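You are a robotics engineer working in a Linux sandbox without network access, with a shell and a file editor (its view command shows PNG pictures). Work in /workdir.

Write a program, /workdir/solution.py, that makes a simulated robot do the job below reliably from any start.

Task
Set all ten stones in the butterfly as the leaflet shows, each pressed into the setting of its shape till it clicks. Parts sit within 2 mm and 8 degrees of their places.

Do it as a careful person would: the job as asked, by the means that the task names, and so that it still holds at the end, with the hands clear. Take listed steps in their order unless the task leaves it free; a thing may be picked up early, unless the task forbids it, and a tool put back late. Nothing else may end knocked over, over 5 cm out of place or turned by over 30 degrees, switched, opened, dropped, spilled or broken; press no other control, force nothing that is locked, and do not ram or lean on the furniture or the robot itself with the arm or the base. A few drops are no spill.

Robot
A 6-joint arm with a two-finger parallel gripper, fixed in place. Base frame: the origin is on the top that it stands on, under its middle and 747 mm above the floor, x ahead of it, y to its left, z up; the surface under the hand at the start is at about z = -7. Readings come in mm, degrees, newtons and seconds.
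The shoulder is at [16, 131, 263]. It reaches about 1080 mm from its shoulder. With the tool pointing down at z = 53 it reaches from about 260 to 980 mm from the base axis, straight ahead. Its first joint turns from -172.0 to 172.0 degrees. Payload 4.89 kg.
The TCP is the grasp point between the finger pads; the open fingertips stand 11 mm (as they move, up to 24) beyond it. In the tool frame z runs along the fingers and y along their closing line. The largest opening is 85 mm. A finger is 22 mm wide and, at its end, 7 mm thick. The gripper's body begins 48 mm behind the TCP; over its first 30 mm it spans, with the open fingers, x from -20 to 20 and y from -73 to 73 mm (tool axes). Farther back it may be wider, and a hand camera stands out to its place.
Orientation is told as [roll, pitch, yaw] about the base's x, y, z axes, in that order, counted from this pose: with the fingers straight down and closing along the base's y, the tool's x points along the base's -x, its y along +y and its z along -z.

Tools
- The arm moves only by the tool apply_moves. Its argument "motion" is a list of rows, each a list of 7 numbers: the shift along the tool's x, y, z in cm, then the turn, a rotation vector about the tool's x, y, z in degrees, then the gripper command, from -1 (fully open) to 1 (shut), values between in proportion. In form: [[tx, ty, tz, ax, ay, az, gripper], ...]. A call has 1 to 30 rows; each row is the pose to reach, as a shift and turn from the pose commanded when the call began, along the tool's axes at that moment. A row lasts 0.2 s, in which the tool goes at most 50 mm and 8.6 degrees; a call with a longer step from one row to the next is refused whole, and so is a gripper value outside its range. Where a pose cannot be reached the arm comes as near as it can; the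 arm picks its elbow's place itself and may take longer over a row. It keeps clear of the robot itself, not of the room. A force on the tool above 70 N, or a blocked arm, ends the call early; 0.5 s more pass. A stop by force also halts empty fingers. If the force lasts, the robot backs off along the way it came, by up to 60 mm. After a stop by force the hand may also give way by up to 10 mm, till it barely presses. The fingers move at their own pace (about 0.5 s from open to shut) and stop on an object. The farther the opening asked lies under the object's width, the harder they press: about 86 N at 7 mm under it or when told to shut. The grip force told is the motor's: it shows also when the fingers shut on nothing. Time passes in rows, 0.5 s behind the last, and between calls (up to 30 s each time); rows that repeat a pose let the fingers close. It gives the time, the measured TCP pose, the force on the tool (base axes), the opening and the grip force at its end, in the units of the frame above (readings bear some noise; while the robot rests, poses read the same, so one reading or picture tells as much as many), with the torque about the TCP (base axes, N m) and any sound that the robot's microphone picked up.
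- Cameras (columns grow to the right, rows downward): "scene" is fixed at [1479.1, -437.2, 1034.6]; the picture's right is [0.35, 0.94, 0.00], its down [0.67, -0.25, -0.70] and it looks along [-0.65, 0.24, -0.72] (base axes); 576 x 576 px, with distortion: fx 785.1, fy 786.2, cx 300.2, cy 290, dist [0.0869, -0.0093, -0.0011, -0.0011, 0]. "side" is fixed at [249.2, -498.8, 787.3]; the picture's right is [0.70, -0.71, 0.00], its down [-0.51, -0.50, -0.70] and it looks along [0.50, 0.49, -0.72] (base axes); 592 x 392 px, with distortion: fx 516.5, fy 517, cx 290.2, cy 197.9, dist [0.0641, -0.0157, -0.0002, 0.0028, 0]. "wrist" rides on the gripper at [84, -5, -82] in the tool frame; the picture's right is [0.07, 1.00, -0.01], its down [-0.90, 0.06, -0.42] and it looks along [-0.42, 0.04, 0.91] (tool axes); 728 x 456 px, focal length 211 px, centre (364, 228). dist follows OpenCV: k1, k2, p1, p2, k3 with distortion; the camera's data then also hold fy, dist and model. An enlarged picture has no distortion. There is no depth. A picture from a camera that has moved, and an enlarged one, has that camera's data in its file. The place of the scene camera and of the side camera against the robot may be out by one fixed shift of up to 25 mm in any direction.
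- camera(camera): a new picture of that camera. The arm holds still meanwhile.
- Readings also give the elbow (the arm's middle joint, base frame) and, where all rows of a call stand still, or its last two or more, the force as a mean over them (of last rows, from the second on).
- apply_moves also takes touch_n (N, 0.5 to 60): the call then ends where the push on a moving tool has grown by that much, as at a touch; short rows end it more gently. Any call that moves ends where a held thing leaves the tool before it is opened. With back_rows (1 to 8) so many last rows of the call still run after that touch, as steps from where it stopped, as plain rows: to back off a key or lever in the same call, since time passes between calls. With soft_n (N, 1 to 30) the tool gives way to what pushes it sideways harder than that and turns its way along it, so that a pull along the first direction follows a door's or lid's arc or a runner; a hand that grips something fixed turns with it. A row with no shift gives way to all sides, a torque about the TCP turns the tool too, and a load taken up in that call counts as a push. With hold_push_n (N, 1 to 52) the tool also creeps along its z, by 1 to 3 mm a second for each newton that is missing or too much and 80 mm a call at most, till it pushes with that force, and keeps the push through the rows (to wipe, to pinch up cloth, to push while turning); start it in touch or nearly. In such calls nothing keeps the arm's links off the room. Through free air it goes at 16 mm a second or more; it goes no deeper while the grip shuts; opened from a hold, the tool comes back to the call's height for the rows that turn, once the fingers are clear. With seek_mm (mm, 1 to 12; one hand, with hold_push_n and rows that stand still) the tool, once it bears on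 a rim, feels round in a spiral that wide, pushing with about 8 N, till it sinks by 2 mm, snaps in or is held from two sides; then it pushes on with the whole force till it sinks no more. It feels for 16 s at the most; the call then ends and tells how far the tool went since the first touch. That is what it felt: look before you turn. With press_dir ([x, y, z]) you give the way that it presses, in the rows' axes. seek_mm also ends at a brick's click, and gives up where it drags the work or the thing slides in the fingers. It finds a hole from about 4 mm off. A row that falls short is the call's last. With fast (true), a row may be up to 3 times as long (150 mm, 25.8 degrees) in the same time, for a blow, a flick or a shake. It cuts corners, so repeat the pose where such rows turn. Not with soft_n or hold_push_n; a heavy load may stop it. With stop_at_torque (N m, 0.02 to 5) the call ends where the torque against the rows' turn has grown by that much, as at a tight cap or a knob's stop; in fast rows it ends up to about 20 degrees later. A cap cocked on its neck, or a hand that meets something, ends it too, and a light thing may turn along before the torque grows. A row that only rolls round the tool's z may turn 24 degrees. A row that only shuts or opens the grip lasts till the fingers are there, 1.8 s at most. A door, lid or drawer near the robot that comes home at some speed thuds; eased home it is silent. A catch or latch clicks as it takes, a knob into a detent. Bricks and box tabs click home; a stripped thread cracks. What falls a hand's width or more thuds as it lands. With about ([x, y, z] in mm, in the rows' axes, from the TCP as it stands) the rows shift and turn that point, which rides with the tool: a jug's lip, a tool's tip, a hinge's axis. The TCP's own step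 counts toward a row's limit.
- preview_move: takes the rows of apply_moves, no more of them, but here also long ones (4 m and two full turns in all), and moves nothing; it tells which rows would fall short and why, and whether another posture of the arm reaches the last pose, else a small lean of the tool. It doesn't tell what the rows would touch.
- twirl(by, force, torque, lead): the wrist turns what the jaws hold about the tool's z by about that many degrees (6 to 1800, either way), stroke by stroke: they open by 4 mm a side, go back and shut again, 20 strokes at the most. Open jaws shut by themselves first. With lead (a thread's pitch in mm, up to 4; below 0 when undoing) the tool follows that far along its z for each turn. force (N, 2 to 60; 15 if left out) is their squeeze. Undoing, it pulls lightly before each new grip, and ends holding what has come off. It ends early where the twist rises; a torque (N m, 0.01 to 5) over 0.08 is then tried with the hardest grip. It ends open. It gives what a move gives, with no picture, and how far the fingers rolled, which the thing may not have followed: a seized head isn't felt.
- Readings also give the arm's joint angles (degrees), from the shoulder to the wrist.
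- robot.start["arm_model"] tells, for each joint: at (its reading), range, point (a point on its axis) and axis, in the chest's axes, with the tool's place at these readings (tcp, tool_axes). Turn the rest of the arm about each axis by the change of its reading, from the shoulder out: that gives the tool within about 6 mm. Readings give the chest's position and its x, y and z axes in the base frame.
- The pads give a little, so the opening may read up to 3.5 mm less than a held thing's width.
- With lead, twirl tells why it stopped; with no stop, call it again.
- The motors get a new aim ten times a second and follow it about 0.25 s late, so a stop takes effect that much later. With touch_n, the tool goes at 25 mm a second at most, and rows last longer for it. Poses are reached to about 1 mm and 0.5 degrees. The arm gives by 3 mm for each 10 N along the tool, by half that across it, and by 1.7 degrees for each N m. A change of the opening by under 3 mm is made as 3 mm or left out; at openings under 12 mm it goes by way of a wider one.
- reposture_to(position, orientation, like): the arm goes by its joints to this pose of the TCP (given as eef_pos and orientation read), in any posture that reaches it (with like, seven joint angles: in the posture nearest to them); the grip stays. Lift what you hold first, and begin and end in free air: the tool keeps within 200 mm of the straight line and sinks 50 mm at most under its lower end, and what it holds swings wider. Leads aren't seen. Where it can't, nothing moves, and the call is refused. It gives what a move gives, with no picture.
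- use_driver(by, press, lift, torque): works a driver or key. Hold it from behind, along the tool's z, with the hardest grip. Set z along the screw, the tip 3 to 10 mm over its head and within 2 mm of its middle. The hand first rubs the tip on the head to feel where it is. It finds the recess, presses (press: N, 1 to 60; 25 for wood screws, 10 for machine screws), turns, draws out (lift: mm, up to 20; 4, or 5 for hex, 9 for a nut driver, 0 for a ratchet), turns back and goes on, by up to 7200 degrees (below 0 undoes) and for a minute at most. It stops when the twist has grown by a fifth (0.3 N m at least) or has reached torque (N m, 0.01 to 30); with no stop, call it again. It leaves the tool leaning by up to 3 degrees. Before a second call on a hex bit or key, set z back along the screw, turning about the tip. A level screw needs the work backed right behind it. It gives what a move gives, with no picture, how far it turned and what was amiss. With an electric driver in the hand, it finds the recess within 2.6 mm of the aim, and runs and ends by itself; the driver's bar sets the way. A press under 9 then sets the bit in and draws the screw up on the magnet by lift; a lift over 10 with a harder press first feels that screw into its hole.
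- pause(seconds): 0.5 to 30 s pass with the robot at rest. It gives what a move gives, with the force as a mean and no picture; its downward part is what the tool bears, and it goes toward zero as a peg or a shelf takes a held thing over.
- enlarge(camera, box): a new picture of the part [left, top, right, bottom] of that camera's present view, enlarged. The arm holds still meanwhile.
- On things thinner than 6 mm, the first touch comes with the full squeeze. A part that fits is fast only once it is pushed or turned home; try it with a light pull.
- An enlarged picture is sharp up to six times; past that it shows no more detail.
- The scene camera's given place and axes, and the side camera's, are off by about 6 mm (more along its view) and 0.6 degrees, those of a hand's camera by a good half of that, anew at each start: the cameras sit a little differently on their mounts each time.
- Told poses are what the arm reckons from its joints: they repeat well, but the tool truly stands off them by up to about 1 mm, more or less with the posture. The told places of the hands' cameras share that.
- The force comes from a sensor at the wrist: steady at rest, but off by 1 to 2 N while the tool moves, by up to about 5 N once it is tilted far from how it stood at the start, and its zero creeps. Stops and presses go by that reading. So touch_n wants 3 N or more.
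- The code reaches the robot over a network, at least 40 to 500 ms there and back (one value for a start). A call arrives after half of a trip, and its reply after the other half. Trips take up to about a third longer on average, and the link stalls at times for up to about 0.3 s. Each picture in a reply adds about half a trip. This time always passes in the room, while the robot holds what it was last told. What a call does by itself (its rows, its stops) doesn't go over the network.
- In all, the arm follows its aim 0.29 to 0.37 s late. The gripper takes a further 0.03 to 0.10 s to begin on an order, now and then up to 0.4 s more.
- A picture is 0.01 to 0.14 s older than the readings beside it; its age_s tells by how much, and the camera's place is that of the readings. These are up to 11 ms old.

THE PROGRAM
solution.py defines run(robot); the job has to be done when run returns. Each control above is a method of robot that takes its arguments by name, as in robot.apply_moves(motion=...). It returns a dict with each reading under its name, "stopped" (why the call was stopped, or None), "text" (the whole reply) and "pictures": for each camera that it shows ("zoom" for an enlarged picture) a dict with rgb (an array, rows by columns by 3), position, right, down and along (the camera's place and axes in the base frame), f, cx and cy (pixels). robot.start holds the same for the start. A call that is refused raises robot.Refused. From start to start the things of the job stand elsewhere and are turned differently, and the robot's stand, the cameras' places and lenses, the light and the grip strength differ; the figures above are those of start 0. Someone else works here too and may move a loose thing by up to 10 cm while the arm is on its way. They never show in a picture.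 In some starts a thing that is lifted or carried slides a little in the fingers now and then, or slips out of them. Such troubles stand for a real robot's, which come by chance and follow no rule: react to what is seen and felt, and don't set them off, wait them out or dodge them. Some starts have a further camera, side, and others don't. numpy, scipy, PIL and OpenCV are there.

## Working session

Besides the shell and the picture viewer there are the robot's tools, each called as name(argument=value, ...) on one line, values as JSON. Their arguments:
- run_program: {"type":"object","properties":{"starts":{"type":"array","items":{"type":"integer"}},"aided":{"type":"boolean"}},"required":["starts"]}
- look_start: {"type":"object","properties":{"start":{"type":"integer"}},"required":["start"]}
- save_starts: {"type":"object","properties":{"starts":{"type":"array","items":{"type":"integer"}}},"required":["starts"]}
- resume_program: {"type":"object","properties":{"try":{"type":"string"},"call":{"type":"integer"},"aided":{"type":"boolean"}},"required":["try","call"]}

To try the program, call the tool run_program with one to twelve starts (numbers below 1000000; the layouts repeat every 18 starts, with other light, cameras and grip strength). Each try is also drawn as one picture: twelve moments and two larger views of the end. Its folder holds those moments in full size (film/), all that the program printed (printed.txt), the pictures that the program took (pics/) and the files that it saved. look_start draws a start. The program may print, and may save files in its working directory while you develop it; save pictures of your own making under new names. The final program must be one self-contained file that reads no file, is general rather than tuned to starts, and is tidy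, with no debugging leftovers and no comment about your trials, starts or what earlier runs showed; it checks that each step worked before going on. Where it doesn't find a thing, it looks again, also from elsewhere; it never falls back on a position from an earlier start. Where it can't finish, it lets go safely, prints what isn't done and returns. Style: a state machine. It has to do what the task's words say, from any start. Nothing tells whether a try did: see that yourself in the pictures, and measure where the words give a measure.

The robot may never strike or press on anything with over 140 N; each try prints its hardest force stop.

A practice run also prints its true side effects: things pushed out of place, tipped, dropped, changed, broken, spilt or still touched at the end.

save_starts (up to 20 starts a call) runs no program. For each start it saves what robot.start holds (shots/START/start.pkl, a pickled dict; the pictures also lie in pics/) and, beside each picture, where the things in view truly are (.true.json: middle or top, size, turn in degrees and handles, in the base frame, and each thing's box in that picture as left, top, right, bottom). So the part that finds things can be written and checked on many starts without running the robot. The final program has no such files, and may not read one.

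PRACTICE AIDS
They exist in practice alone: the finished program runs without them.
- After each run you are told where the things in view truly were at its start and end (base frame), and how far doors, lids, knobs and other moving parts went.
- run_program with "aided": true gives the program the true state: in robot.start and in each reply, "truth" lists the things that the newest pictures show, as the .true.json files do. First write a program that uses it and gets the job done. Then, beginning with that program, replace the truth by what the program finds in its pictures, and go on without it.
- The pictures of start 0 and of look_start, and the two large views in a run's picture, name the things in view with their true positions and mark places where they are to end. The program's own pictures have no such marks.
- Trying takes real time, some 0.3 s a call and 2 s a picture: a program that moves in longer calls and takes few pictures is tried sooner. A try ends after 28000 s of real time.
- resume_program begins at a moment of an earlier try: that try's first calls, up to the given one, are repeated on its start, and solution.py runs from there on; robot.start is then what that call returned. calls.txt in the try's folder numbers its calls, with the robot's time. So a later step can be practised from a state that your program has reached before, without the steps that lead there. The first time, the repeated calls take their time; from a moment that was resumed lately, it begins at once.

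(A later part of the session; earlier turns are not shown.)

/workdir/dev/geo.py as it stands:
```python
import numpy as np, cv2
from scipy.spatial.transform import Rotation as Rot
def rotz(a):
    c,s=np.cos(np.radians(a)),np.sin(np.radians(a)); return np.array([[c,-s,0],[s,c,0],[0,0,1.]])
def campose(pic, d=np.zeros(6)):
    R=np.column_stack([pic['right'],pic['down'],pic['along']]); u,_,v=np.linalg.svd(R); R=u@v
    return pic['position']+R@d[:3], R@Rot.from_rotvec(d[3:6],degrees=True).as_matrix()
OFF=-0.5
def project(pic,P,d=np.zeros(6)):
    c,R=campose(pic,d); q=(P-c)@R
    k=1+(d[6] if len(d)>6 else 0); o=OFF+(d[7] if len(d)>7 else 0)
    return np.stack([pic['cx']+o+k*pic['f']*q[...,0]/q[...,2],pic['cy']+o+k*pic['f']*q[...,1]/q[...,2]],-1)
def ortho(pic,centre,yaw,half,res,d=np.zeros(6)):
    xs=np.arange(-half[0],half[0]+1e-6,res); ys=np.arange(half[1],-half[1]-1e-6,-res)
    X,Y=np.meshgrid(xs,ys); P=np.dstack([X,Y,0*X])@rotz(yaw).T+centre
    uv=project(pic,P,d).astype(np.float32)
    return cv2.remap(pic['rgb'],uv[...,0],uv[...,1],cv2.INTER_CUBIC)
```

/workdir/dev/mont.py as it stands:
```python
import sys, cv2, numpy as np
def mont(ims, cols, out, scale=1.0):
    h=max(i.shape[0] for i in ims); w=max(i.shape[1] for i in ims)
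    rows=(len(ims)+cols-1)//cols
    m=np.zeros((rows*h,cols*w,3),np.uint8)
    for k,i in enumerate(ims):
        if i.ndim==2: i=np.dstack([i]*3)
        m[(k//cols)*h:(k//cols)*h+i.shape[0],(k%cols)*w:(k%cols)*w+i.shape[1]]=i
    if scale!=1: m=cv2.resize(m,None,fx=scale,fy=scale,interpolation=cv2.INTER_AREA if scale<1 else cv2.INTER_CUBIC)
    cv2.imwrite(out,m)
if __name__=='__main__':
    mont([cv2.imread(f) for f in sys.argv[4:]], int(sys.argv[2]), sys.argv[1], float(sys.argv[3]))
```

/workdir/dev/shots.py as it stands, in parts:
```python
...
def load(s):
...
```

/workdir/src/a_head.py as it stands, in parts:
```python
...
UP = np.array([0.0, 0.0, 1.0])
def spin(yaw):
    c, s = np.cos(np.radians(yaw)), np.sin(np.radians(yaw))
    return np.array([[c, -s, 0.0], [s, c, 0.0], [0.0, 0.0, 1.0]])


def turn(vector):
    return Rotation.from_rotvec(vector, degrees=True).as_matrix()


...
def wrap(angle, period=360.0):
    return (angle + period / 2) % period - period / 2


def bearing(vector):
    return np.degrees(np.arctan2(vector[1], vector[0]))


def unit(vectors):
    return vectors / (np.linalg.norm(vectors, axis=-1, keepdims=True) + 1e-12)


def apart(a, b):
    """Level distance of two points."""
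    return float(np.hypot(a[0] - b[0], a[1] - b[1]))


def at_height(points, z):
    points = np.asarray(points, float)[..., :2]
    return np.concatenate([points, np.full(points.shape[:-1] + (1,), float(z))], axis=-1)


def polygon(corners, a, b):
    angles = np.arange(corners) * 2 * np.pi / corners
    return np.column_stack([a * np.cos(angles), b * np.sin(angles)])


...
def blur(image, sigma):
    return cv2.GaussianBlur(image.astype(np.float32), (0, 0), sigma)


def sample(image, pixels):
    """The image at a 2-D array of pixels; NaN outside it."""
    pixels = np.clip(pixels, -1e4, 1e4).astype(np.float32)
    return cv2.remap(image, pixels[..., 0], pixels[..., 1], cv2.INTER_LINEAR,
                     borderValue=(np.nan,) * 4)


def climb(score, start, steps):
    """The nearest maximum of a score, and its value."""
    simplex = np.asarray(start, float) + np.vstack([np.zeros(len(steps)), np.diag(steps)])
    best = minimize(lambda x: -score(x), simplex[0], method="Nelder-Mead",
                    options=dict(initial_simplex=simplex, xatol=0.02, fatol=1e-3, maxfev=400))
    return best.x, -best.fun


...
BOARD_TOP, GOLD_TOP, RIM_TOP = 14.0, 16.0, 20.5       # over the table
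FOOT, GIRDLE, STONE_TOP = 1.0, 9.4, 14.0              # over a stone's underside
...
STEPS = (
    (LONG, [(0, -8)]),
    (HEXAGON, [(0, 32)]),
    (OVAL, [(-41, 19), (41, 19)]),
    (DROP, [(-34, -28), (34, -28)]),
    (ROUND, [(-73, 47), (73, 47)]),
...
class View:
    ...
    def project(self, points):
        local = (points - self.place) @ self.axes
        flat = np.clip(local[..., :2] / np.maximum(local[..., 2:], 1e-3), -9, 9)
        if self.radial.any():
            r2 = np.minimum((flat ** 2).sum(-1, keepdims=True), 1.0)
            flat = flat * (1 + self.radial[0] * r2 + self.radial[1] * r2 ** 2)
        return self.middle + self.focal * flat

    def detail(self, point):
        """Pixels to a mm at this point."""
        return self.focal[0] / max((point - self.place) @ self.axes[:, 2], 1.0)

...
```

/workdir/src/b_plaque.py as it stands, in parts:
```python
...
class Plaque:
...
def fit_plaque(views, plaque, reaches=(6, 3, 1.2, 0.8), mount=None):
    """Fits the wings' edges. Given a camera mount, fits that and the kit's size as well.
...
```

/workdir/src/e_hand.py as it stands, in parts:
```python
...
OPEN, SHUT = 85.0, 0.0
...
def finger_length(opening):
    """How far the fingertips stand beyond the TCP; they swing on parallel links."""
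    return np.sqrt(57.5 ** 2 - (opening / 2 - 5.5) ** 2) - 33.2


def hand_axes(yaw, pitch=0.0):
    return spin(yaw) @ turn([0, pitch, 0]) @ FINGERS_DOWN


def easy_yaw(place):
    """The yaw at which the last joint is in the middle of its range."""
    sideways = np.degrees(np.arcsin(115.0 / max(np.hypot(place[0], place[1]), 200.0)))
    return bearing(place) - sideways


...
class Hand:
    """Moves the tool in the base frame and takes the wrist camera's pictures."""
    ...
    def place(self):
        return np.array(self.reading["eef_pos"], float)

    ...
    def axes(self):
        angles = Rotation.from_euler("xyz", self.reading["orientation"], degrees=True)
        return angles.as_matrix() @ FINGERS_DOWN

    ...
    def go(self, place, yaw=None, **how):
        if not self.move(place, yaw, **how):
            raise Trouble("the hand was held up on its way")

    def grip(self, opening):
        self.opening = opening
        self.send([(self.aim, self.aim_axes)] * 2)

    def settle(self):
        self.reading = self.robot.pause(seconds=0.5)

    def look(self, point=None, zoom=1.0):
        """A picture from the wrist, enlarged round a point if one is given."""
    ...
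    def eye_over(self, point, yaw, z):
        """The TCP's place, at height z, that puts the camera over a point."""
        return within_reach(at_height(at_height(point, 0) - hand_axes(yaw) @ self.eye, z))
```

View /workdir/start0/pics/000_scene.png

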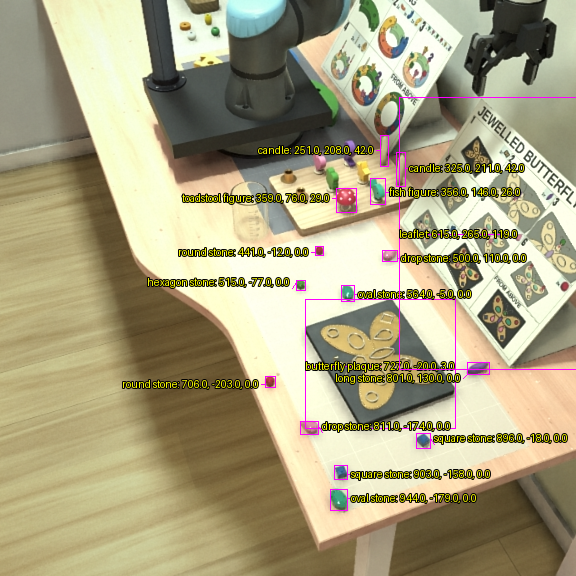

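```bash
cd /workdir && cat solution.py | head -150; python3 -c "
import json
for t in json.load(open('shots/0/pics/000_scene.true.json'))['things']: print(t)
"
```

```text
import numpy as np, pickle, time
from scipy.spatial.transform import Rotation as Rot
R0 = np.diag([-1.0, 1.0, -1.0])
def tool_R(o):
    return Rot.from_euler('xyz', o, degrees=True).as_matrix() @ R0
class Arm:
    def __init__(s, robot):
        s.r = robot; s.last = robot.start
        s.p = np.array(robot.start['eef_pos'], float); s.R = tool_R(robot.start['orientation']); s.g = -1.0
        s.log = []; s.verbose = False
    def goto(s, p, o=None, g=None, step=45, ang=8, **kw):
        p = np.array(p, float); R = s.R if o is None else tool_R(o)
        if g is not None: s.g = g
        while True:
            d = s.R.T @ (p - s.p); rv = Rot.from_matrix(s.R.T @ R).as_rotvec(degrees=True)
            n = max(1, int(np.ceil(max(np.linalg.norm(d) / step, np.linalg.norm(rv) / ang))))
            m = min(n, 30)
            rows = [[*(d * k / n / 10), *(rv * k / n), s.g] for k in range(1, m + 1)]
            t=time.time()
            s.last = s.r.apply_moves(motion=[[float(v) for v in r] for r in rows], **kw)
            s.p = s.p + s.R @ d * m / n; s.R = s.R @ Rot.from_rotvec(rv * m / n, degrees=True).as_matrix()
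            if s.verbose or s.last['stopped']: s.say('move %s'%np.round(s.p,1))
            if np.linalg.norm(s.p - s.last['eef_pos']) > 5 and not kw:
                s.say('OFF'); pickle.dump(s.log, open('log.pkl', 'wb')); raise RuntimeError('off')
            if m == n or s.last['stopped']: return s.last
    def say(s, tag):
        t = s.last['text'].split('\n')
        print(tag, ' | '.join(l for l in t if not l.startswith(('elbow','chest','joint'))), s.last['stopped'])
    def rest(s, t=0.6):
        s.last = s.r.pause(seconds=t); return s.last
    def zoom(s, tag, pic, P, k, cam='wrist'):
        c = proj(pic, P); H, W = pic['rgb'].shape[:2]; w, h = W/k/2, H/k/2
        c = np.clip(c, [w, h], [W-w, H-h])
        return s.shot(tag, cam, [c[0]-w, c[1]-h, c[0]+w, c[1]+h])
    def shot(s, tag, cam, box=None):
        t=time.time()
        r = s.r.camera(camera=cam) if box is None else s.r.enlarge(camera=cam, box=[int(v) for v in box])
        pic = list(r['pictures'].values())[0]
        s.log.append(dict(tag=tag, pic=pic, p=s.last['eef_pos'], o=s.last['orientation'], truth=r.get('truth'), box=box))
        return pic
def proj(pic, P):
    d = np.array(P) - pic['position']; z = d @ pic['along']
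    return np.array([pic['cx'] + pic['f'] * (d @ pic['right']) / z, pic['cy'] + pic['f'] * (d @ pic['down']) / z])
def rz(a): return Rot.from_euler('z', a, degrees=True).as_matrix()
def run(robot):
    a = Arm(robot); S = 1.0114
    a.goto([500, 0, 327])
    PC = np.array([726.8, -19.8, 0]); PY = -177.14
    def fine(p, yaw):
        a.goto(p+[0,0,1], [0,0,yaw])
        for k in range(8):
            a.goto(p+[0,0,.7*(k%2)]); e = np.array(a.last['eef_pos']) - p
            if np.hypot(*e[:2]) < .2: break
        print('fine', k, e.round(2))
    def touch(tag, p, z0):
        a.goto([*p[:2], 70],[0,0,0], g=1); a.goto([*p[:2], z0]); a.rest()
        a.last = robot.apply_moves(motion=[[0,0,0.04*k,0,0,0,a.g] for k in range(1,26)], touch_n=4); a.p[2] = a.last['eef_pos'][2]; a.rest(); a.say('touch '+tag); a.goto([*p[:2], 70])
    touch('table', [600,-150], 22); touch('gold', PC+rz(PY)@[41*S,19*S,0], 39); touch('bezel', PC+rz(PY)@[0,32*S,0], 43); touch('dark', PC+rz(PY)@[0,-60*S,0], 37); touch('stone', [564.3,-4.8], 36)
    jobs = [('long',[801.55,129.4],-179.55,90,[0,-8],15,(0,0)), ('hex',[514.8,-77.6],95,-120,[0,32],15.6,(0,0)), ('oval',[564.26,-4.84],-9.62,0,[41,19],22,(0,0)),
            ('drop',[810.8,-174.6],133.6,-90,[34,-28],20,(0,0)), ('round',[706,-203.1],108.7,-101.25,[73,47],16,(1.0,0)), ('square',[896.3,-18.63],148.8,-135,[65,-52],14.6,(1.5,1))]
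    for j,(name, xy, yaw, rel, seat, w, err) in enumerate(jobs):
        off = np.array([0,-5*S,0]) if name=='drop' else np.zeros(3)
        p = np.r_[xy, 22.6] + rz(yaw) @ off; gy = yaw + rel
        a.goto(p+[0,0,50], [0,0,gy], 1-(w+12)/42.5); fine(p, gy); a.say(name+' down')
        pic = a.shot('full','wrist'); a.zoom(name+'_open', pic, a.p-[0,0,22], 5)
        a.goto(a.p, g=1); a.say('closed'); a.zoom(name+'_closed', pic, a.p-[0,0,22], 5)
        z = a.last['eef_pos'][2]
        a.goto(p+[0,0,50]); a.rest(); a.say('lifted'); pic = a.shot('full','wrist'); a.zoom(name+'_lifted', pic, a.p-[0,0,22], 5)
        py = (PY + rel + 180) % 360 - 180
        if name != 'drop': py = (py + 90) % 180 - 90
        q = PC + rz(PY) @ (np.r_[seat,0]*S + off) + [*err, z + 16.4 + 4.3 + 2]
        a.goto([*q[:2], a.p[2]], [0,0,py]); fine(q, py); a.rest(); pic = a.shot('full','wrist'); a.zoom(name+'_hover', pic, a.p-[0,0,22], 5); a.zoom(name+'_hoverw', pic, a.p-[0,0,22], 2)
        print(a.log[-1]['truth'][0])
        if j < 2:
            for k in range(22):
                a.goto(a.p-[0,0,1]); a.say('  step %.1f'%a.p[2])
        elif j < 4:
            for f in (5, 30):
                a.last = robot.apply_moves(motion=[[0,0,0,0,0,0,1]]*10, hold_push_n=f); a.say('push %s'%f)
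        else:
            a.last = robot.apply_moves(motion=[[0,0,0,0,0,0,1]]*10, hold_push_n=5); a.say('push')
            a.last = robot.apply_moves(motion=[[0,0,0,0,0,0,1]]*10, hold_push_n=30, seek_mm=3); a.say('seek')
        a.rest(); a.say('rest')
        pic = a.shot('full','wrist'); a.zoom(name+'_in', pic, np.array(a.last['eef_pos'])-[0,0,22], 5)
        back = a.last['wrist_force'][2]*.3
        a.last = robot.apply_moves(motion=[[0,0,-back/10,0,0,0,1]]*3); a.say('unload')
        a.g = 1-(w+8)/42.5
        a.last = robot.apply_moves(motion=[[0,0,0,0,0,0,a.g]]*2); a.say('open')
        a.last = robot.apply_moves(motion=[[0,0,-3,0,0,0,a.g]]*2); a.rest(); a.say('up'); a.p = np.array(a.last['eef_pos'])
        pic = a.shot('full','wrist'); a.zoom(name+'_done', pic, a.p-[0,0,52], 5)
        print([t for t in a.log[-1]['truth'] if t['name'].startswith(name) or 'plaque' in t['name']])
    pickle.dump(a.log, open('log.pkl', 'wb'))
{'name': 'butterfly plaque', 'centre': [727.0, -20.0, 3.0], 'size': [222.0, 172.0, 21.0], 'yaw': -177.0, 'tilt': 0, 'foot_top_z': [-7.0, 14.0], 'box': [305, 299, 455, 428]}
{'name': 'long stone', 'centre': [801.0, 130.0, 0.0], 'size': [15.0, 40.0, 14.0], 'yaw': -180.0, 'tilt': 0, 'foot_top_z': [-7.0, 7.0], 'box': [467, 362, 489, 374]}
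{'name': 'hexagon stone', 'centre': [515.0, -77.0, 0.0], 'size': [18.0, 16.0, 14.0], 'yaw': 95.0, 'tilt': 0, 'foot_top_z': [-7.0, 7.0], 'box': [296, 280, 305, 290]}
{'name': 'oval stone', 'centre': [944.0, -179.0, 0.0], 'size': [32.0, 22.0, 14.0], 'yaw': -170.0, 'tilt': 0, 'foot_top_z': [-7.0, 7.0], 'box': [330, 489, 347, 510]}
{'name': 'oval stone', 'centre': [564.0, -5.0, 0.0], 'size': [32.0, 22.0, 14.0], 'yaw': -10.0, 'tilt': 0, 'foot_top_z': [-7.0, 7.0], 'box': [341, 285, 354, 301]}
{'name': 'drop stone', 'centre': [811.0, -174.0, 0.0], 'size': [20.0, 30.0, 14.0], 'yaw': 134.0, 'tilt': 0, 'foot_top_z': [-7.0, 7.0], 'box': [300, 421, 318, 434]}
{'name': 'drop stone', 'centre': [500.0, 110.0, 0.0], 'size': [20.0, 30.0, 14.0], 'yaw': 4.0, 'tilt': 0, 'foot_top_z': [-7.0, 7.0], 'box': [382, 250, 397, 261]}
{'name': 'round stone', 'centre': [441.0, -12.0, 0.0], 'size': [16.0, 16.0, 14.0], 'yaw': -83.0, 'tilt': 0, 'foot_top_z': [-7.0, 7.0], 'box': [315, 246, 323, 255]}
{'name': 'round stone', 'centre': [706.0, -203.0, 0.0], 'size': [16.0, 16.0, 14.0], 'yaw': 107.0, 'tilt': 0, 'foot_top_z': [-7.0, 7.0], 'box': [265, 376, 275, 387]}
{'name': 'square stone', 'centre': [896.0, -18.0, 0.0], 'size': [21.0, 21.0, 14.0], 'yaw': 149.0, 'tilt': 0, 'foot_top_z': [-7.0, 7.0], 'box': [416, 433, 430, 448]}
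{'name': 'square stone', 'centre': [903.0, -158.0, 0.0], 'size': [21.0, 21.0, 14.0], 'yaw': -48.0, 'tilt': 0, 'foot_top_z': [-7.0, 7.0], 'box': [334, 465, 347, 479]}
{'name': 'leaflet', 'centre': [615.0, 265.0, 119.0], 'size': [397.0, 182.0, 251.0], 'yaw': 2.0, 'tilt': 0, 'foot_top_z': [-7.0, 244.0], 'box': [399, 97, 602, 369]}
{'name': 'candle', 'centre': [325.0, 211.0, 42.0], 'size': [13.0, 13.0, 87.0], 'yaw': 2.0, 'tilt': 0, 'foot_top_z': [-2.0, 85.0], 'box': [396, 152, 405, 186]}
{'name': 'fish figure', 'centre': [356.0, 146.0, 26.0], 'size': [44.0, 23.0, 54.0], 'yaw': 2.0, 'tilt': 0, 'foot_top_z': [-1.0, 53.0], 'box': [370, 178, 385, 204]}
{'name': 'toadstool figure', 'centre': [359.0, 76.0, 29.0], 'size': [41.0, 41.0, 60.0], 'yaw': 2.0, 'tilt': 0, 'foot_top_z': [-1.0, 59.0], 'box': [336, 188, 356, 212]}
{'name': 'candle', 'centre': [251.0, 208.0, 42.0], 'size': [13.0, 13.0, 87.0], 'yaw': 2.0, 'tilt': 0, 'foot_top_z': [-2.0, 85.0], 'box': [380, 135, 388, 166]}
```

```bash
cd /workdir && cut -c1-420 runs/010_start0/printed.txt | tail -30; python3 -c "
import pickle
L=pickle.load(open('runs/010_start0/log.pkl','rb'))
print([l['tag'] for l in L])
for t in L[-1]['truth']: print(t)
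import sys; sys.path.insert(0,'dev')
from mont import mont
mont([l['pic']['rgb'][...,::-1] for l in L if l['tag']!='full'],2,'dev/m1.png')
"
```

```text
lifted clock: 62.6 | eef_pos: [801.8, 129.1, 72.3] | orientation: [0.1, 0.0, -89.6] | wrist_force: [-0.5, -0.1, -0.1] | mean force: [-0.31, -0.27, -0.13] | ft_torque: [0.01, -0.06, -0.02] | gripper_width: 15.2 | gripper_force: 85.6 None
fine 7 [ 0.   -0.28  0.5 ]
{'name': 'butterfly plaque', 'centre': [734.0, -70.0, 3.0], 'size': [222.0, 172.0, 21.0], 'yaw': -177.0, 'tilt': 0, 'foot_top_z': [-7.0, 14.0]}
  step 45.9 clock: 74.6 | eef_pos: [726.2, -11.9, 45.5] | orientation: [-0.1, 0.1, -87.3] | wrist_force: [-0.1, -0.4, -0.4] | ft_torque: [0.05, -0.01, -0.01] | gripper_width: 15.2 | gripper_force: 86.0 None
  step 44.9 clock: 75.5 | eef_pos: [726.3, -12.0, 44.4] | orientation: [-0.1, 0.1, -87.3] | wrist_force: [-0.1, -0.6, 0.0] | ft_torque: [0.08, -0.02, 0.0] | gripper_width: 15.2 | gripper_force: 86.0 None
  step 43.9 clock: 76.4 | eef_pos: [726.3, -12.0, 43.3] | orientation: [-0.1, 0.1, -87.3] | wrist_force: [0.4, -0.6, 0.0] | ft_torque: [0.07, 0.06, -0.01] | gripper_width: 15.2 | gripper_force: 85.6 None
  step 42.9 clock: 77.3 | eef_pos: [726.3, -11.9, 43.4] | orientation: [-0.1, 0.1, -87.3] | wrist_force: [0.4, -0.7, -0.1] | ft_torque: [0.1, 0.06, 0.0] | gripper_width: 15.2 | gripper_force: 85.6 None
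  step 41.9 clock: 78.2 | eef_pos: [726.3, -12.0, 42.3] | orientation: [-0.1, 0.1, -87.3] | wrist_force: [-0.1, -0.9, 0.2] | ft_torque: [0.13, 0.01, -0.01] | gripper_width: 15.2 | gripper_force: 85.5 None
  step 40.9 clock: 79.0 | eef_pos: [726.5, -11.8, 41.3] | orientation: [-0.1, 0.1, -87.3] | wrist_force: [0.3, -0.2, 0.0] | ft_torque: [0.02, 0.06, 0.01] | gripper_width: 15.2 | gripper_force: 85.8 None
  step 39.9 clock: 79.9 | eef_pos: [726.4, -12.0, 40.2] | orientation: [-0.1, 0.1, -87.3] | wrist_force: [0.3, -0.4, 0.3] | ft_torque: [0.05, 0.05, 0.0] | gripper_width: 15.2 | gripper_force: 85.9 None
  step 38.9 clock: 80.8 | eef_pos: [726.5, -11.9, 39.0] | orientation: [-0.1, 0.1, -87.3] | wrist_force: [-0.1, -0.4, 0.2] | ft_torque: [0.05, 0.0, 0.0] | gripper_width: 15.2 | gripper_force: 86.0 None
  step 37.9 clock: 81.7 | eef_pos: [726.3, -11.9, 38.0] | orientation: [-0.1, 0.1, -87.3] | wrist_force: [-0.3, -0.4, 0.1] | ft_torque: [0.08, -0.05, 0.0] | gripper_width: 15.2 | gripper_force: 85.5 None
  step 36.9 clock: 82.5 | eef_pos: [726.3, -11.9, 37.6] | orientation: [0.0, 0.1, -87.3] | wrist_force: [-0.8, -0.7, 1.7] | ft_torque: [0.13, -0.12, 0.0] | gripper_width: 15.2 | gripper_force: 85.6 None
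  step 35.9 clock: 83.4 | eef_pos: [726.3, -11.9, 37.6] | orientation: [0.0, 0.1, -87.3] | wrist_force: [-1.9, -0.3, 5.3] | ft_torque: [0.09, -0.08, 0.0] | gripper_width: 15.2 | gripper_force: 85.4 None
  step 34.9 clock: 84.3 | eef_pos: [726.4, -11.9, 37.6] | orientation: [0.0, 0.1, -87.3] | wrist_force: [-2.6, -0.5, 7.6] | ft_torque: [0.15, -0.04, 0.0] | gripper_width: 15.2 | gripper_force: 85.5 None
  step 33.9 clock: 85.2 | eef_pos: [726.4, -11.9, 37.6] | orientation: [0.0, 0.1, -87.3] | wrist_force: [-3.8, -0.2, 9.7] | ft_torque: [0.11, -0.07, -0.01] | gripper_width: 15.2 | gripper_force: 85.5 None
  step 32.9 clock: 86.0 | eef_pos: [726.4, -11.9, 37.6] | orientation: [0.0, 0.1, -87.3] | wrist_force: [-4.4, 0.3, 12.2] | ft_torque: [0.08, -0.05, 0.0] | gripper_width: 15.2 | gripper_force: 85.5 None
OFF clock: 86.9 | eef_pos: [726.4, -11.9, 37.6] | orientation: [0.0, 0.1, -87.3] | wrist_force: [-5.4, 0.2, 14.5] | ft_torque: [0.11, -0.06, 0.0] | gripper_width: 15.2 | gripper_force: 85.3 None
Traceback (most recent call last):
  File "solution.py", line 76, in run
    a.goto(a.p-[0,0,1]); a.say('  step %.1f'%a.p[2])
    ~~~~~~^^^^^^^^^^^^^
  File "solution.py", line 24, in goto
    s.say('OFF'); pickle.dump(s.log, open('log.pkl', 'wb')); raise RuntimeError('off')
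                                                             ^^^^^^^^^^^^^^^^^^^^^^^^^
RuntimeError: off
['full', 'long_open', 'long_closed', 'full', 'long_lifted', 'full', 'long_hover', 'long_hoverw']
{'name': 'butterfly plaque', 'centre': [734.0, -70.0, 3.0], 'size': [222.0, 172.0, 21.0], 'yaw': -177.0, 'tilt': 0, 'foot_top_z': [-7.0, 14.0]}
{'name': 'long stone', 'centre': [726.0, -11.0, 23.0], 'size': [15.0, 40.0, 14.0], 'yaw': -177.0, 'tilt': 0, 'foot_top_z': [16.0, 30.0]}
{'name': 'hexagon stone', 'centre': [515.0, -77.0, 0.0], 'size': [18.0, 16.0, 14.0], 'yaw': 95.0, 'tilt': 0, 'foot_top_z': [-7.0, 7.0]}
{'name': 'oval stone', 'centre': [944.0, -179.0, 0.0], 'size': [32.0, 22.0, 14.0], 'yaw': -170.0, 'tilt': 0, 'foot_top_z': [-7.0, 7.0]}
{'name': 'oval stone', 'centre': [564.0, -5.0, 0.0], 'size': [32.0, 22.0, 14.0], 'yaw': -10.0, 'tilt': 0, 'foot_top_z': [-7.0, 7.0]}
{'name': 'drop stone', 'centre': [811.0, -174.0, 0.0], 'size': [20.0, 30.0, 14.0], 'yaw': 134.0, 'tilt': 0, 'foot_top_z': [-7.0, 7.0]}
{'name': 'drop stone', 'centre': [500.0, 110.0, 0.0], 'size': [20.0, 30.0, 14.0], 'yaw': 4.0, 'tilt': 0, 'foot_top_z': [-7.0, 7.0]}
{'name': 'round stone', 'centre': [441.0, -12.0, 0.0], 'size': [16.0, 16.0, 14.0], 'yaw': -83.0, 'tilt': 0, 'foot_top_z': [-7.0, 7.0]}
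{'name': 'round stone', 'centre': [706.0, -203.0, 0.0], 'size': [16.0, 16.0, 14.0], 'yaw': 107.0, 'tilt': 0, 'foot_top_z': [-7.0, 7.0]}
{'name': 'square stone', 'centre': [896.0, -18.0, 0.0], 'size': [21.0, 21.0, 14.0], 'yaw': 149.0, 'tilt': 0, 'foot_top_z': [-7.0, 7.0]}
{'name': 'square stone', 'centre': [903.0, -158.0, 0.0], 'size': [21.0, 21.0, 14.0], 'yaw': -48.0, 'tilt': 0, 'foot_top_z': [-7.0, 7.0]}
{'name': 'leaflet', 'centre': [615.0, 265.0, 119.0], 'size': [397.0, 182.0, 251.0], 'yaw': 2.0, 'tilt': 0, 'foot_top_z': [-7.0, 244.0]}
{'name': 'toadstool figure', 'centre': [359.0, 76.0, 29.0], 'size': [41.0, 41.0, 60.0], 'yaw': 2.0, 'tilt': 0, 'foot_top_z': [-1.0, 59.0]}
{'name': 'fish figure', 'centre': [356.0, 146.0, 26.0], 'size': [44.0, 23.0, 54.0], 'yaw': 2.0, 'tilt': 0, 'foot_top_z': [-1.0, 53.0]}
{'name': 'lab beaker', 'centre': [333.0, -116.0, 41.0], 'size': [75.0, 71.0, 95.0], 'yaw': 89.0, 'tilt': 0, 'foot_top_z': [-7.0, 88.0]}
{'name': 'candle cup', 'centre': [296.0, 4.0, 17.0], 'size': [34.0, 34.0, 35.0], 'yaw': 2.0, 'tilt': 0, 'foot_top_z': [-1.0, 34.0]}
```

View /workdir/dev/m1.png

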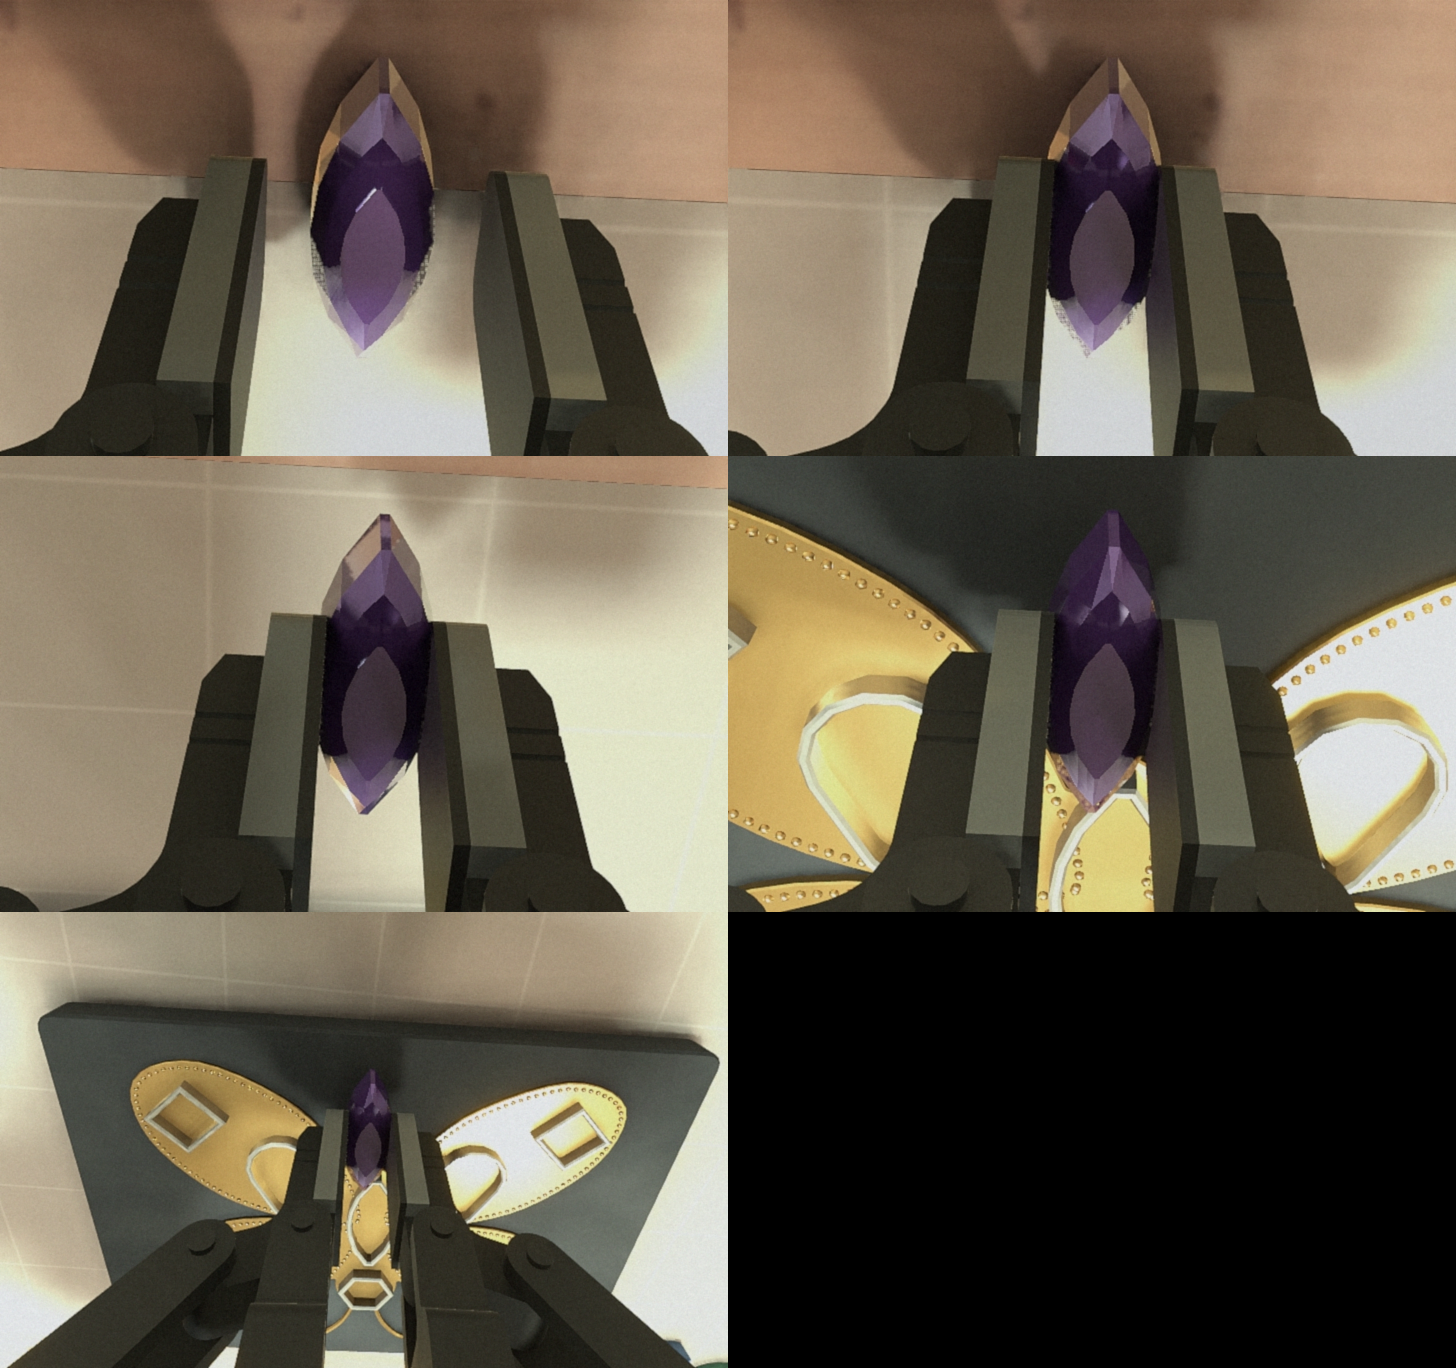

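```bash
cd /workdir && cat dev/stone2.py; cat dev/stone1.py | head -60; ls runs/010_start0 runs/010_start0/pics; cat runs/010_start0/pics/*zoom.json | head -30
```

```text
exec(open('stone1.py').read().split('out=[]')[0])
def longp(m): q=np.array([[m[0],0],[m[1],6.67],[m[2],13.33],[m[3],m[4]]]); h=np.r_[(q*[1,-1])[:0:-1],q]; return np.r_[h,-h]
def dropp(m):
    t=np.radians(np.linspace(-90+116/9,26,5)); h=np.r_[np.c_[m[0]*np.cos(t),m[0]*np.sin(t)-5],[[m[1],m[2]]]]
    return np.r_[h,[[0,m[3]]],(h*[-1,1])[::-1]]
out=[]
for tag,f,m,p in (('long_1',longp,[7.5,6.7,4.4,.7,20],[801.2,129.5,-179.8,2.9]),('drop_5',dropp,[10,1.9,13,15],[810.8,-174.6,133.7,2.9]),('square_9',lambda m:ring(4,m[0],m[0]),[10.3],[896.3,-18.6,148.7,3])):
    ls=[l for l in L if l['tag']==tag]; ls=[l for k,l in enumerate(ls) if k not in (4,5)]; m=np.array(m,float); p=np.array(p); Q=[p[:3].copy() for l in ls]
    for sg in (2.5,1.5,1,1,1):
        for l in ls: l['g']=cv2.GaussianBlur(l['pic']['rgb'].astype(np.float32),(0,0),sg)
        Q=[minimize(lambda q:-score([l],f(m),p[3],q,sg),q,method='Nelder-Mead',options=dict(initial_simplex=q+np.r_[np.zeros((1,3)),np.diag([.1,.1,.5])])).x for l,q in zip(ls,Q)]
        m=minimize(lambda m:-sum(score([l],f(m),p[3],q,sg) for l,q in zip(ls,Q)),m,method='Nelder-Mead',options=dict(initial_simplex=m+np.r_[np.zeros((1,len(m))),np.eye(len(m))*.1],xatol=.01,fatol=1e-3)).x
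    print(tag,np.round(m,2),np.round(Q,2).tolist(),np.round(f(m),2).tolist())
    o=(sum(ortho(l['pic'],np.array([q[0],q[1],p[3]]),q[2],(14*S,22*S),.05*S,D).astype(float) for l,q in zip(ls,Q))/len(ls)*1.3).clip(0,255).astype(np.uint8)[:,:,::-1].copy()
    for v in f(m): cv2.circle(o,(int(round((v[0]+14)/.05)),int(round((22-v[1])/.05))),1,(255,255,255),-1)
    out.append(o); SH[tag.split('_')[0]]=f(m)
mont(out,3,'m1.png')
B=cv2.GaussianBlur(cv2.imread('bez.png')[...,0].astype(np.float32),(0,0),4)
for n,c in dict(long=(0,-8),hexagon=(0,32),oval=(41,19),drop=(34,-28),round=(73,47),square=(65,-52)).items():
    V=SH[n]; d=np.roll(V,-1,0)-V; ln=np.linalg.norm(d,axis=1); nn=np.c_[d[:,1],-d[:,0]]/ln[:,None]
    def sc(p):
        q=(V+nn*p[3])[:,None]+d[:,None]*np.linspace(.05,.95,12)[None,:,None]; q=q@rotz(p[2])[:2,:2].T+p[:2]
        return -(map_coordinates(B,[(62-q[...,1])/.08,(q[...,0]+14)/.08],order=1).mean(1)*ln).sum()
    p=np.array([*c,0,1.3]); print(n,np.round(minimize(sc,p,method='Nelder-Mead',options=dict(initial_simplex=p+np.r_[np.zeros((1,4)),np.eye(4)*.1])).x,2))
import pickle
from geo import *
from mont import mont
from scipy.optimize import minimize
from scipy.ndimage import map_coordinates
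x,per=pickle.load(open('x1.pkl','rb')); D=x[:8]; S=111.11/110
L=[l for l in pickle.load(open('../runs/009_start0/log.pkl','rb')) if l['tag']!='full']
def ring(n,a,b): t=np.arange(n)*2*np.pi/n; return np.c_[a*np.cos(t),b*np.sin(t)]
t=np.radians(np.linspace(154,386,10))
yy=np.linspace(-20,20,7); xx=7.5*(1-(yy/20)**2)
SH=dict(hexagon=ring(6,9,9),oval=ring(16,16,11),round=ring(16,8,8),square=ring(4,10.3,10.3),long=np.r_[np.c_[xx,yy][:-1],-np.c_[xx,yy][:-1]],drop=np.r_[np.c_[10*np.cos(t),10*np.sin(t)-5],[[1.7,12.8],[0,14.5],[-1.7,12.8]]])
def score(ls,poly,z,pose,w=1.,near=False):
    R=rotz(pose[2]); V=np.c_[poly*S,np.zeros(len(poly))]@R.T+[pose[0],pose[1],z]; tot=0
    for l in ls:
        uv=project(l['pic'],V,D); d=np.roll(uv,-1,0)-uv; ln=np.linalg.norm(d,axis=1); n=np.c_[d[:,1],-d[:,0]]/ln[:,None]
        q=uv[:,None]+d[:,None]*np.linspace(.1,.9,12)[None,:,None]
        f=lambda q:np.stack([map_coordinates(l['g'][...,c],[q[...,1],q[...,0]],order=1) for c in range(3)],-1)
        g=np.linalg.norm(f(q+w*n[:,None])-f(q-w*n[:,None]),axis=-1).mean(1)
        tot+=(np.sqrt(g)*ln).sum()/ln.sum()
    return tot/len(ls)
out=[]
for tag in dict.fromkeys(l['tag'] for l in L):
    ls=[l for l in L if l['tag']==tag]; name,i=tag.split('_'); T=pickle.load(open('../runs/006_start0/log.pkl','rb'))[0]['truth'] if 0 else None
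    import json; T=json.load(open('../shots/0/pics/000_scene.true.json'))['things'][int(i)]
    ls=[l for k,l in enumerate(ls) if k not in (4,5)]
    poly=SH[name]; p=np.array([*T['centre'][:2],T['yaw'],2.])
    for sg in (5,3,1.5,1):
        for l in ls: l['g']=cv2.GaussianBlur(l['pic']['rgb'].astype(np.float32),(0,0),sg)
        r=minimize(lambda p:-score(ls,poly,p[3],p,sg),p,method='Nelder-Mead',options=dict(initial_simplex=p+np.r_[np.zeros((1,4)),np.diag([.3,.3,1,.5])],xatol=.01,fatol=1e-3)); p=r.x
    zs=np.arange(4,9,.1); zt=zs[np.argmax([score(ls,poly*.5+(poly.mean(0)*.5 if name=='drop' else 0),z,p) for z in zs])]
    zs=np.arange(-9,-4,.1); zb=zs[np.argmax([score(ls,poly,z,p) for z in zs])]
    print(tag,T['centre'],T['yaw'],np.round(p,2),round(-r.fun,2),'top',zt,'base',zb)
    acc=0
    for l in ls:
        q=minimize(lambda q:-score([l],poly,p[3],q),p[:3],method='Nelder-Mead',options=dict(initial_simplex=p[:3]+np.r_[np.zeros((1,3)),np.diag([.1,.1,.5])])).x
        print('    ',np.round(q-p[:3],2))
        acc=acc+ortho(l['pic'],np.array([q[0],q[1],p[3]]),q[2],(22*S,22*S),.08*S,D).astype(float)
    o=(acc/len(ls)*1.3).clip(0,255).astype(np.uint8)[:,:,::-1].copy()
    for v in poly: cv2.circle(o,(int(round((v[0]+22)/.08)),int(round((22-v[1])/.08))),1,(255,255,255),-1)
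    out.append(o)
mont(out,3,'m1.png')
runs/010_start0:
calls.txt
film
film.png
log.pkl
pics
printed.txt
solution.py

runs/010_start0/pics:
000_scene.json
000_scene.png
000_side.json
000_side.png
000_wrist.json
000_wrist.png
046_wrist.json
046_wrist.png
047_zoom.json
047_zoom.png
049_zoom.json
049_zoom.png
053_wrist.json
053_wrist.png
054_zoom.json
054_zoom.png
068_wrist.json
068_wrist.png
069_zoom.json
069_zoom.png
070_zoom.json
070_zoom.png
{"position": [795.4, 213.7, 105.6], "right": [0.9971, 0.0762, 0.0115], "down": [0.064, -0.9021, 0.4268], "along": [0.0429, -0.4249, -0.9042], "f": 1046.2, "cx": 378.9, "cy": -24.8, "age_s": 0.051}{"position": [795.4, 213.7, 105.6], "right": [0.9971, 0.0762, 0.0115], "down": [0.0639, -0.9021, 0.4268], "along": [0.0429, -0.4249, -0.9043], "f": 1046.2, "cx": 378.9, "cy": -24.8, "age_s": 0.042}{"position": [795.7, 213.5, 154.8], "right": [0.9971, 0.076, 0.011], "down": [0.0641, -0.9021, 0.4268], "along": [0.0424, -0.4248, -0.9043], "f": 1046.2, "cx": 378.9, "cy": -24.8, "age_s": 0.048}{"position": [717.3, 71.9, 129.0], "right": [0.9934, 0.115, 0.0073], "down": [0.1011, -0.9, 0.424], "along": [0.0553, -0.4205, -0.9056], "f": 1052.5, "cx": 379.0, "cy": -28.8, "age_s": 0.03}{"position": [717.4, 71.9, 129.0], "right": [0.9934, 0.115, 0.0073], "down": [0.101, -0.9, 0.424], "along": [0.0554, -0.4205, -0.9056], "f": 422.1, "cx": 370.0, "cy": 124.0, "age_s": 0.038}
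```

```bash
cd /workdir && cat > src/c_stone.py <<'EOF'
# ---------------------------------------------------------------- seeing the stones

@dataclass(frozen=True, eq=False)
class Stone:
    cut: Cut
    place: np.ndarray       # the middle of its girdle
    axes: np.ndarray
    scale: float

    @property
    def yaw(self):
        return bearing(self.axes[:, 0])

    def point(self, xy, height=GIRDLE):
        """Where nominal points of the stone are."""
        return self.place + self.scale * at_height(xy, height - GIRDLE) @ self.axes.T

    def moved(self, shift, twist):
        return replace(self, place=self.place + shift, axes=turn(twist) @ self.axes)


def edge_strength(image, corners, gap):
    """How clearly the colour changes across the sides of a polygon."""
    sides = np.roll(corners, -1, axis=0) - corners
    lengths = np.linalg.norm(sides, axis=1)
    across = gap * unit(sides[:, None, ::-1] * [1, -1])
    pixels = corners[:, None] + sides[:, None] * np.linspace(0.1, 0.9, 12)[:, None]
    steps = np.linalg.norm(sample(image, pixels + across) - sample(image, pixels - across), axis=-1)
    return np.sqrt(np.nan_to_num(steps).mean(1)) @ lengths / (lengths.sum() + 1e-9)


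def fit_stone(views, stone, freedoms, blurs=(0.6, 0.3, 0.12)):
    """Fits the edges of the girdle and the top facet.

    Each row of freedoms is a shift and a turn that the stone may make, in any amount.
    """
    outline = stone.cut.outline
    facet = (outline + outline.mean(0)) / 2
    x = np.zeros(len(freedoms))
    for softness in blurs:
        gaps = [max(softness * view.detail(stone.place), 0.8) for view in views]
        images = [blur(view.rgb, gap) for view, gap in zip(views, gaps)]

        def score(amounts):
            trial = stone.moved(*np.split(amounts @ freedoms, 2))
            rings = ((trial.point(outline), 1.0), (trial.point(facet, STONE_TOP), 0.0))
            return np.mean([sum(weight * edge_strength(image, view.project(ring), gap)
                                for ring, weight in rings if weight)
                            for view, image, gap in zip(views, images, gaps)])

        x, strength = climb(score, x, np.full(len(x), softness))
    return stone.moved(*np.split(x @ freedoms, 2)), strength


ON_A_TOP = np.array([[1, 0, 0, 0, 0, 0], [0, 1, 0, 0, 0, 0], [0, 0, 0, 0, 0, 5.0]])


EOF
cat > dev/rec.py <<'EOF'
import pickle as _pk, time as _tm
class Recorder:
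    """dev only: logs replies with pictures"""
    def __init__(s, robot):
        s._r = robot; s.start = robot.start; s.Refused = robot.Refused; s.log = [('start', {}, robot.start)]; s.tag = ''; s.truth = robot.start.get('truth'); s.verbose = False
    def __getattr__(s, name):
        f = getattr(s._r, name)
        def call(**kw):
            r = f(**kw)
            if r.get('truth'): s.truth = r['truth']
            if r.get('pictures'): s.log.append((s.tag, dict(kw, last=getattr(s, 'last', None) if 'last' in s.__dict__ else None), r))
            else: s.last = {k: v for k, v in r.items() if k != 'truth'}
            if s.verbose and not r.get('pictures'): s.say(name + str({k: v for k, v in kw.items() if k != 'motion'}))
            return r
        return call
    def say(s, tag):
        print(tag, '|'.join(l for l in s.last['text'].split('\n') if not l.startswith(('elbow', 'chest', 'joint'))), s.last['stopped'], flush=True)
    def save(s):
        _pk.dump(s.log, open('log.pkl', 'wb'))
EOF
cat > dev/x_ins.py <<'EOF'
def run(robot):
    r = Recorder(robot)
    try: main(r)
    finally: r.save()
def main(r):
    h = Hand(r)
    def tp():
        t = [t for t in r.truth if 'plaque' in t['name']][0]; return t
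    T0 = list(r.truth); t = tp()
    pl = Plaque(np.r_[t['centre'][:2], t['foot_top_z'][0] + 16], t['yaw'], t['size'][0] / 220)
    h.go([500, 0, 327])
    views = []; r.tag = 'cal'
    e = easy_yaw(pl.place)
    for dy, z, back in ((0, 150, 0), (-90, 70, 40), (-150, 150, 40), (0, 70, 40), (90, 110, 0)):
        h.go(h.eye_over(pl.place - spin(e + dy) @ [back, 0, 0], e + dy, z), e + dy); h.settle()
        views.append(h.look(pl.place, (z + 70) / 120))
    pl, h.mount, share = fit_plaque(views, pl, mount=h.mount)
    print('cal', pl, h.mount.round(2), share)
    S = pl.scale; j = 0
    for cut, seats in STEPS:
      for seat, t in zip(seats, [t for t in T0 if t['name'] == cut.name + ' stone']):
        r.tag = cut.name + '_look'
        st = Stone(cut, np.r_[t['centre'][:2], pl.table + GIRDLE * S], spin(t['yaw']), S)
        rel = cut.grips[0][0] - 90
        per = min(cut.period, 180)
        want = -90 if st.place[1] > 50 else 0 if st.place[0] > 520 else -130
        gy = want + wrap(st.yaw + rel - want, per); rel = gy - st.yaw
        w = np.ptp(cut.outline @ spin(rel + 90)[:2, 0]) * S
        h.opening = w + 12
        h.go(at_height(h.aim, 80)); h.go(at_height(h.aim, 80), gy)
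        h.go(at_height(st.point(cut.waist), 60), gy); h.settle(); v1 = h.look(st.place, 6)
        tt = min([t for t in r.truth if t['name'] == cut.name + ' stone'], key=lambda t: apart(t['centre'], st.place))
        if apart(tt['centre'], st.place) > 3: print('stone moved', tt); continue
        st1, q = fit_stone([v1], st, ON_A_TOP); print(cut.name, st1.place.round(2), round(st1.yaw, 1), q, t['centre'], t['yaw'])
        gz = pl.table + 5.6 * S + finger_length(w); gy += wrap(st1.yaw - st.yaw); st = st1
        h.go(at_height(st.point(cut.waist), gz), gy, pace=4, touch=6); h.settle(); v2 = h.look(st.place, 5)
        st1, q = fit_stone([v2], st, ON_A_TOP); print('  open', st1.place.round(2), round(st1.yaw, 1), q)
        h.grip(SHUT); r.tag = cut.name + '_closed'; v2 = h.look(st.place, 5)
        st, q = fit_stone([v2], st1, ON_A_TOP); print('  closed', st.place.round(2), round(st.yaw, 1), q, h.width)
        inp, ina = (st.place - h.place) @ h.axes, h.axes.T @ st.axes; print('  in hand', inp.round(2))
        h.go(at_height(h.aim, 70), pace=15)
        py = wrap(pl.yaw + rel, cut.period)
        if abs(py) > 150: print('skip'); h.go(at_height(h.aim, gz), pace=8); h.grip(w + 12); continue
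        h.go(at_height(pl.point(seat), 70)); h.go(h.aim, py)
        for k in range(2):
            h.go(pl.point(seat, RIM_TOP + GIRDLE + 3) - hand_axes(py) @ inp, py); h.settle()
            r.tag = cut.name + '_hoverw'; v = h.look(h.place - 25 * UP, 2); t = tp()
            if apart(t['centre'], pl.place) > 3: print('plaque moved', t); pl = Plaque(at_height(t['centre'], pl.place[2]), t['yaw'], S)
            else: break
        p2, _, share = fit_plaque([v], pl, (2, 1.2, .8)); print('  plaque', (p2.point(seat) - pl.point(seat)).round(2), round(p2.yaw - pl.yaw, 2), round(share, 2))
        r.tag = cut.name + '_hover'; v = h.look(h.place - 22 * UP, 5)
        st, q = fit_stone([v], replace(st, place=h.place + h.axes @ inp, axes=h.axes @ ina), ON_A_TOP); inp2 = (st.place - h.place) @ h.axes
        print('  in hand', inp2.round(2), round(wrap(st.yaw - p2.yaw, cut.period), 2), q)
        py -= wrap(st.yaw - p2.yaw, cut.period)
        err = {6: (1, 0, 0), 7: (0, 2, 0), 8: (1.5, 1, 0), 9: (.7, 0, 0)}.get(j, (0, 0, 0))
        goal = p2.point(seat, RIM_TOP + GIRDLE + 1.5) + err
        for k in range(8):
            h.go(goal - hand_axes(py) @ inp + UP * .8 * (k % 2), py); e = h.place + h.axes @ inp - goal
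            if np.hypot(*e[:2]) < .25: break
        print('  fine', k, e.round(2), 'home z', (p2.point(seat, GOLD_TOP + GIRDLE) - hand_axes(py) @ inp)[2].round(2))
        r.verbose = True
        Z = [[0, 0, 0, 0, 0, 0, 1]]
        if j < 2:
            for k in range(22):
                a = r.apply_moves(motion=[[0, 0, .1, 0, 0, 0, 1]])
                if a['wrist_force'][2] > 40: break
        elif j < 6 or j == 9:
            for f in (4, 10, 20, 30, 45): a = r.apply_moves(motion=Z * 6, hold_push_n=f)
        else:
            r.apply_moves(motion=Z * 6, hold_push_n=4); r.apply_moves(motion=Z * 10, hold_push_n=30, seek_mm=3)
        a = r.pause(seconds=.5); h.reading = a
        r.tag = cut.name + '_in'; h.look(h.place - 22 * UP, 5)
        a = r.apply_moves(motion=Z * 6, hold_push_n=2)
        g = 1 - (w + 6) / 42.5
        r.apply_moves(motion=[[0, 0, 0, 0, 0, 0, g]] * 2); h.reading = r.apply_moves(motion=[[0, 0, -3, 0, 0, 0, g]] * 2); r.verbose = False
        h.opening = w + 6; h.aim, h.aim_axes = h.place, h.axes
        h.settle(); r.tag = cut.name + '_done'; h.look(pl.point(seat), 5)
        print([t for t in r.truth if t['name'].startswith(cut.name) or 'plaque' in t['name']])
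        j += 1
EOF
cat src/a_head.py src/b_plaque.py src/c_stone.py src/e_hand.py dev/rec.py dev/x_ins.py > solution.py
```

```text
(no output)
```

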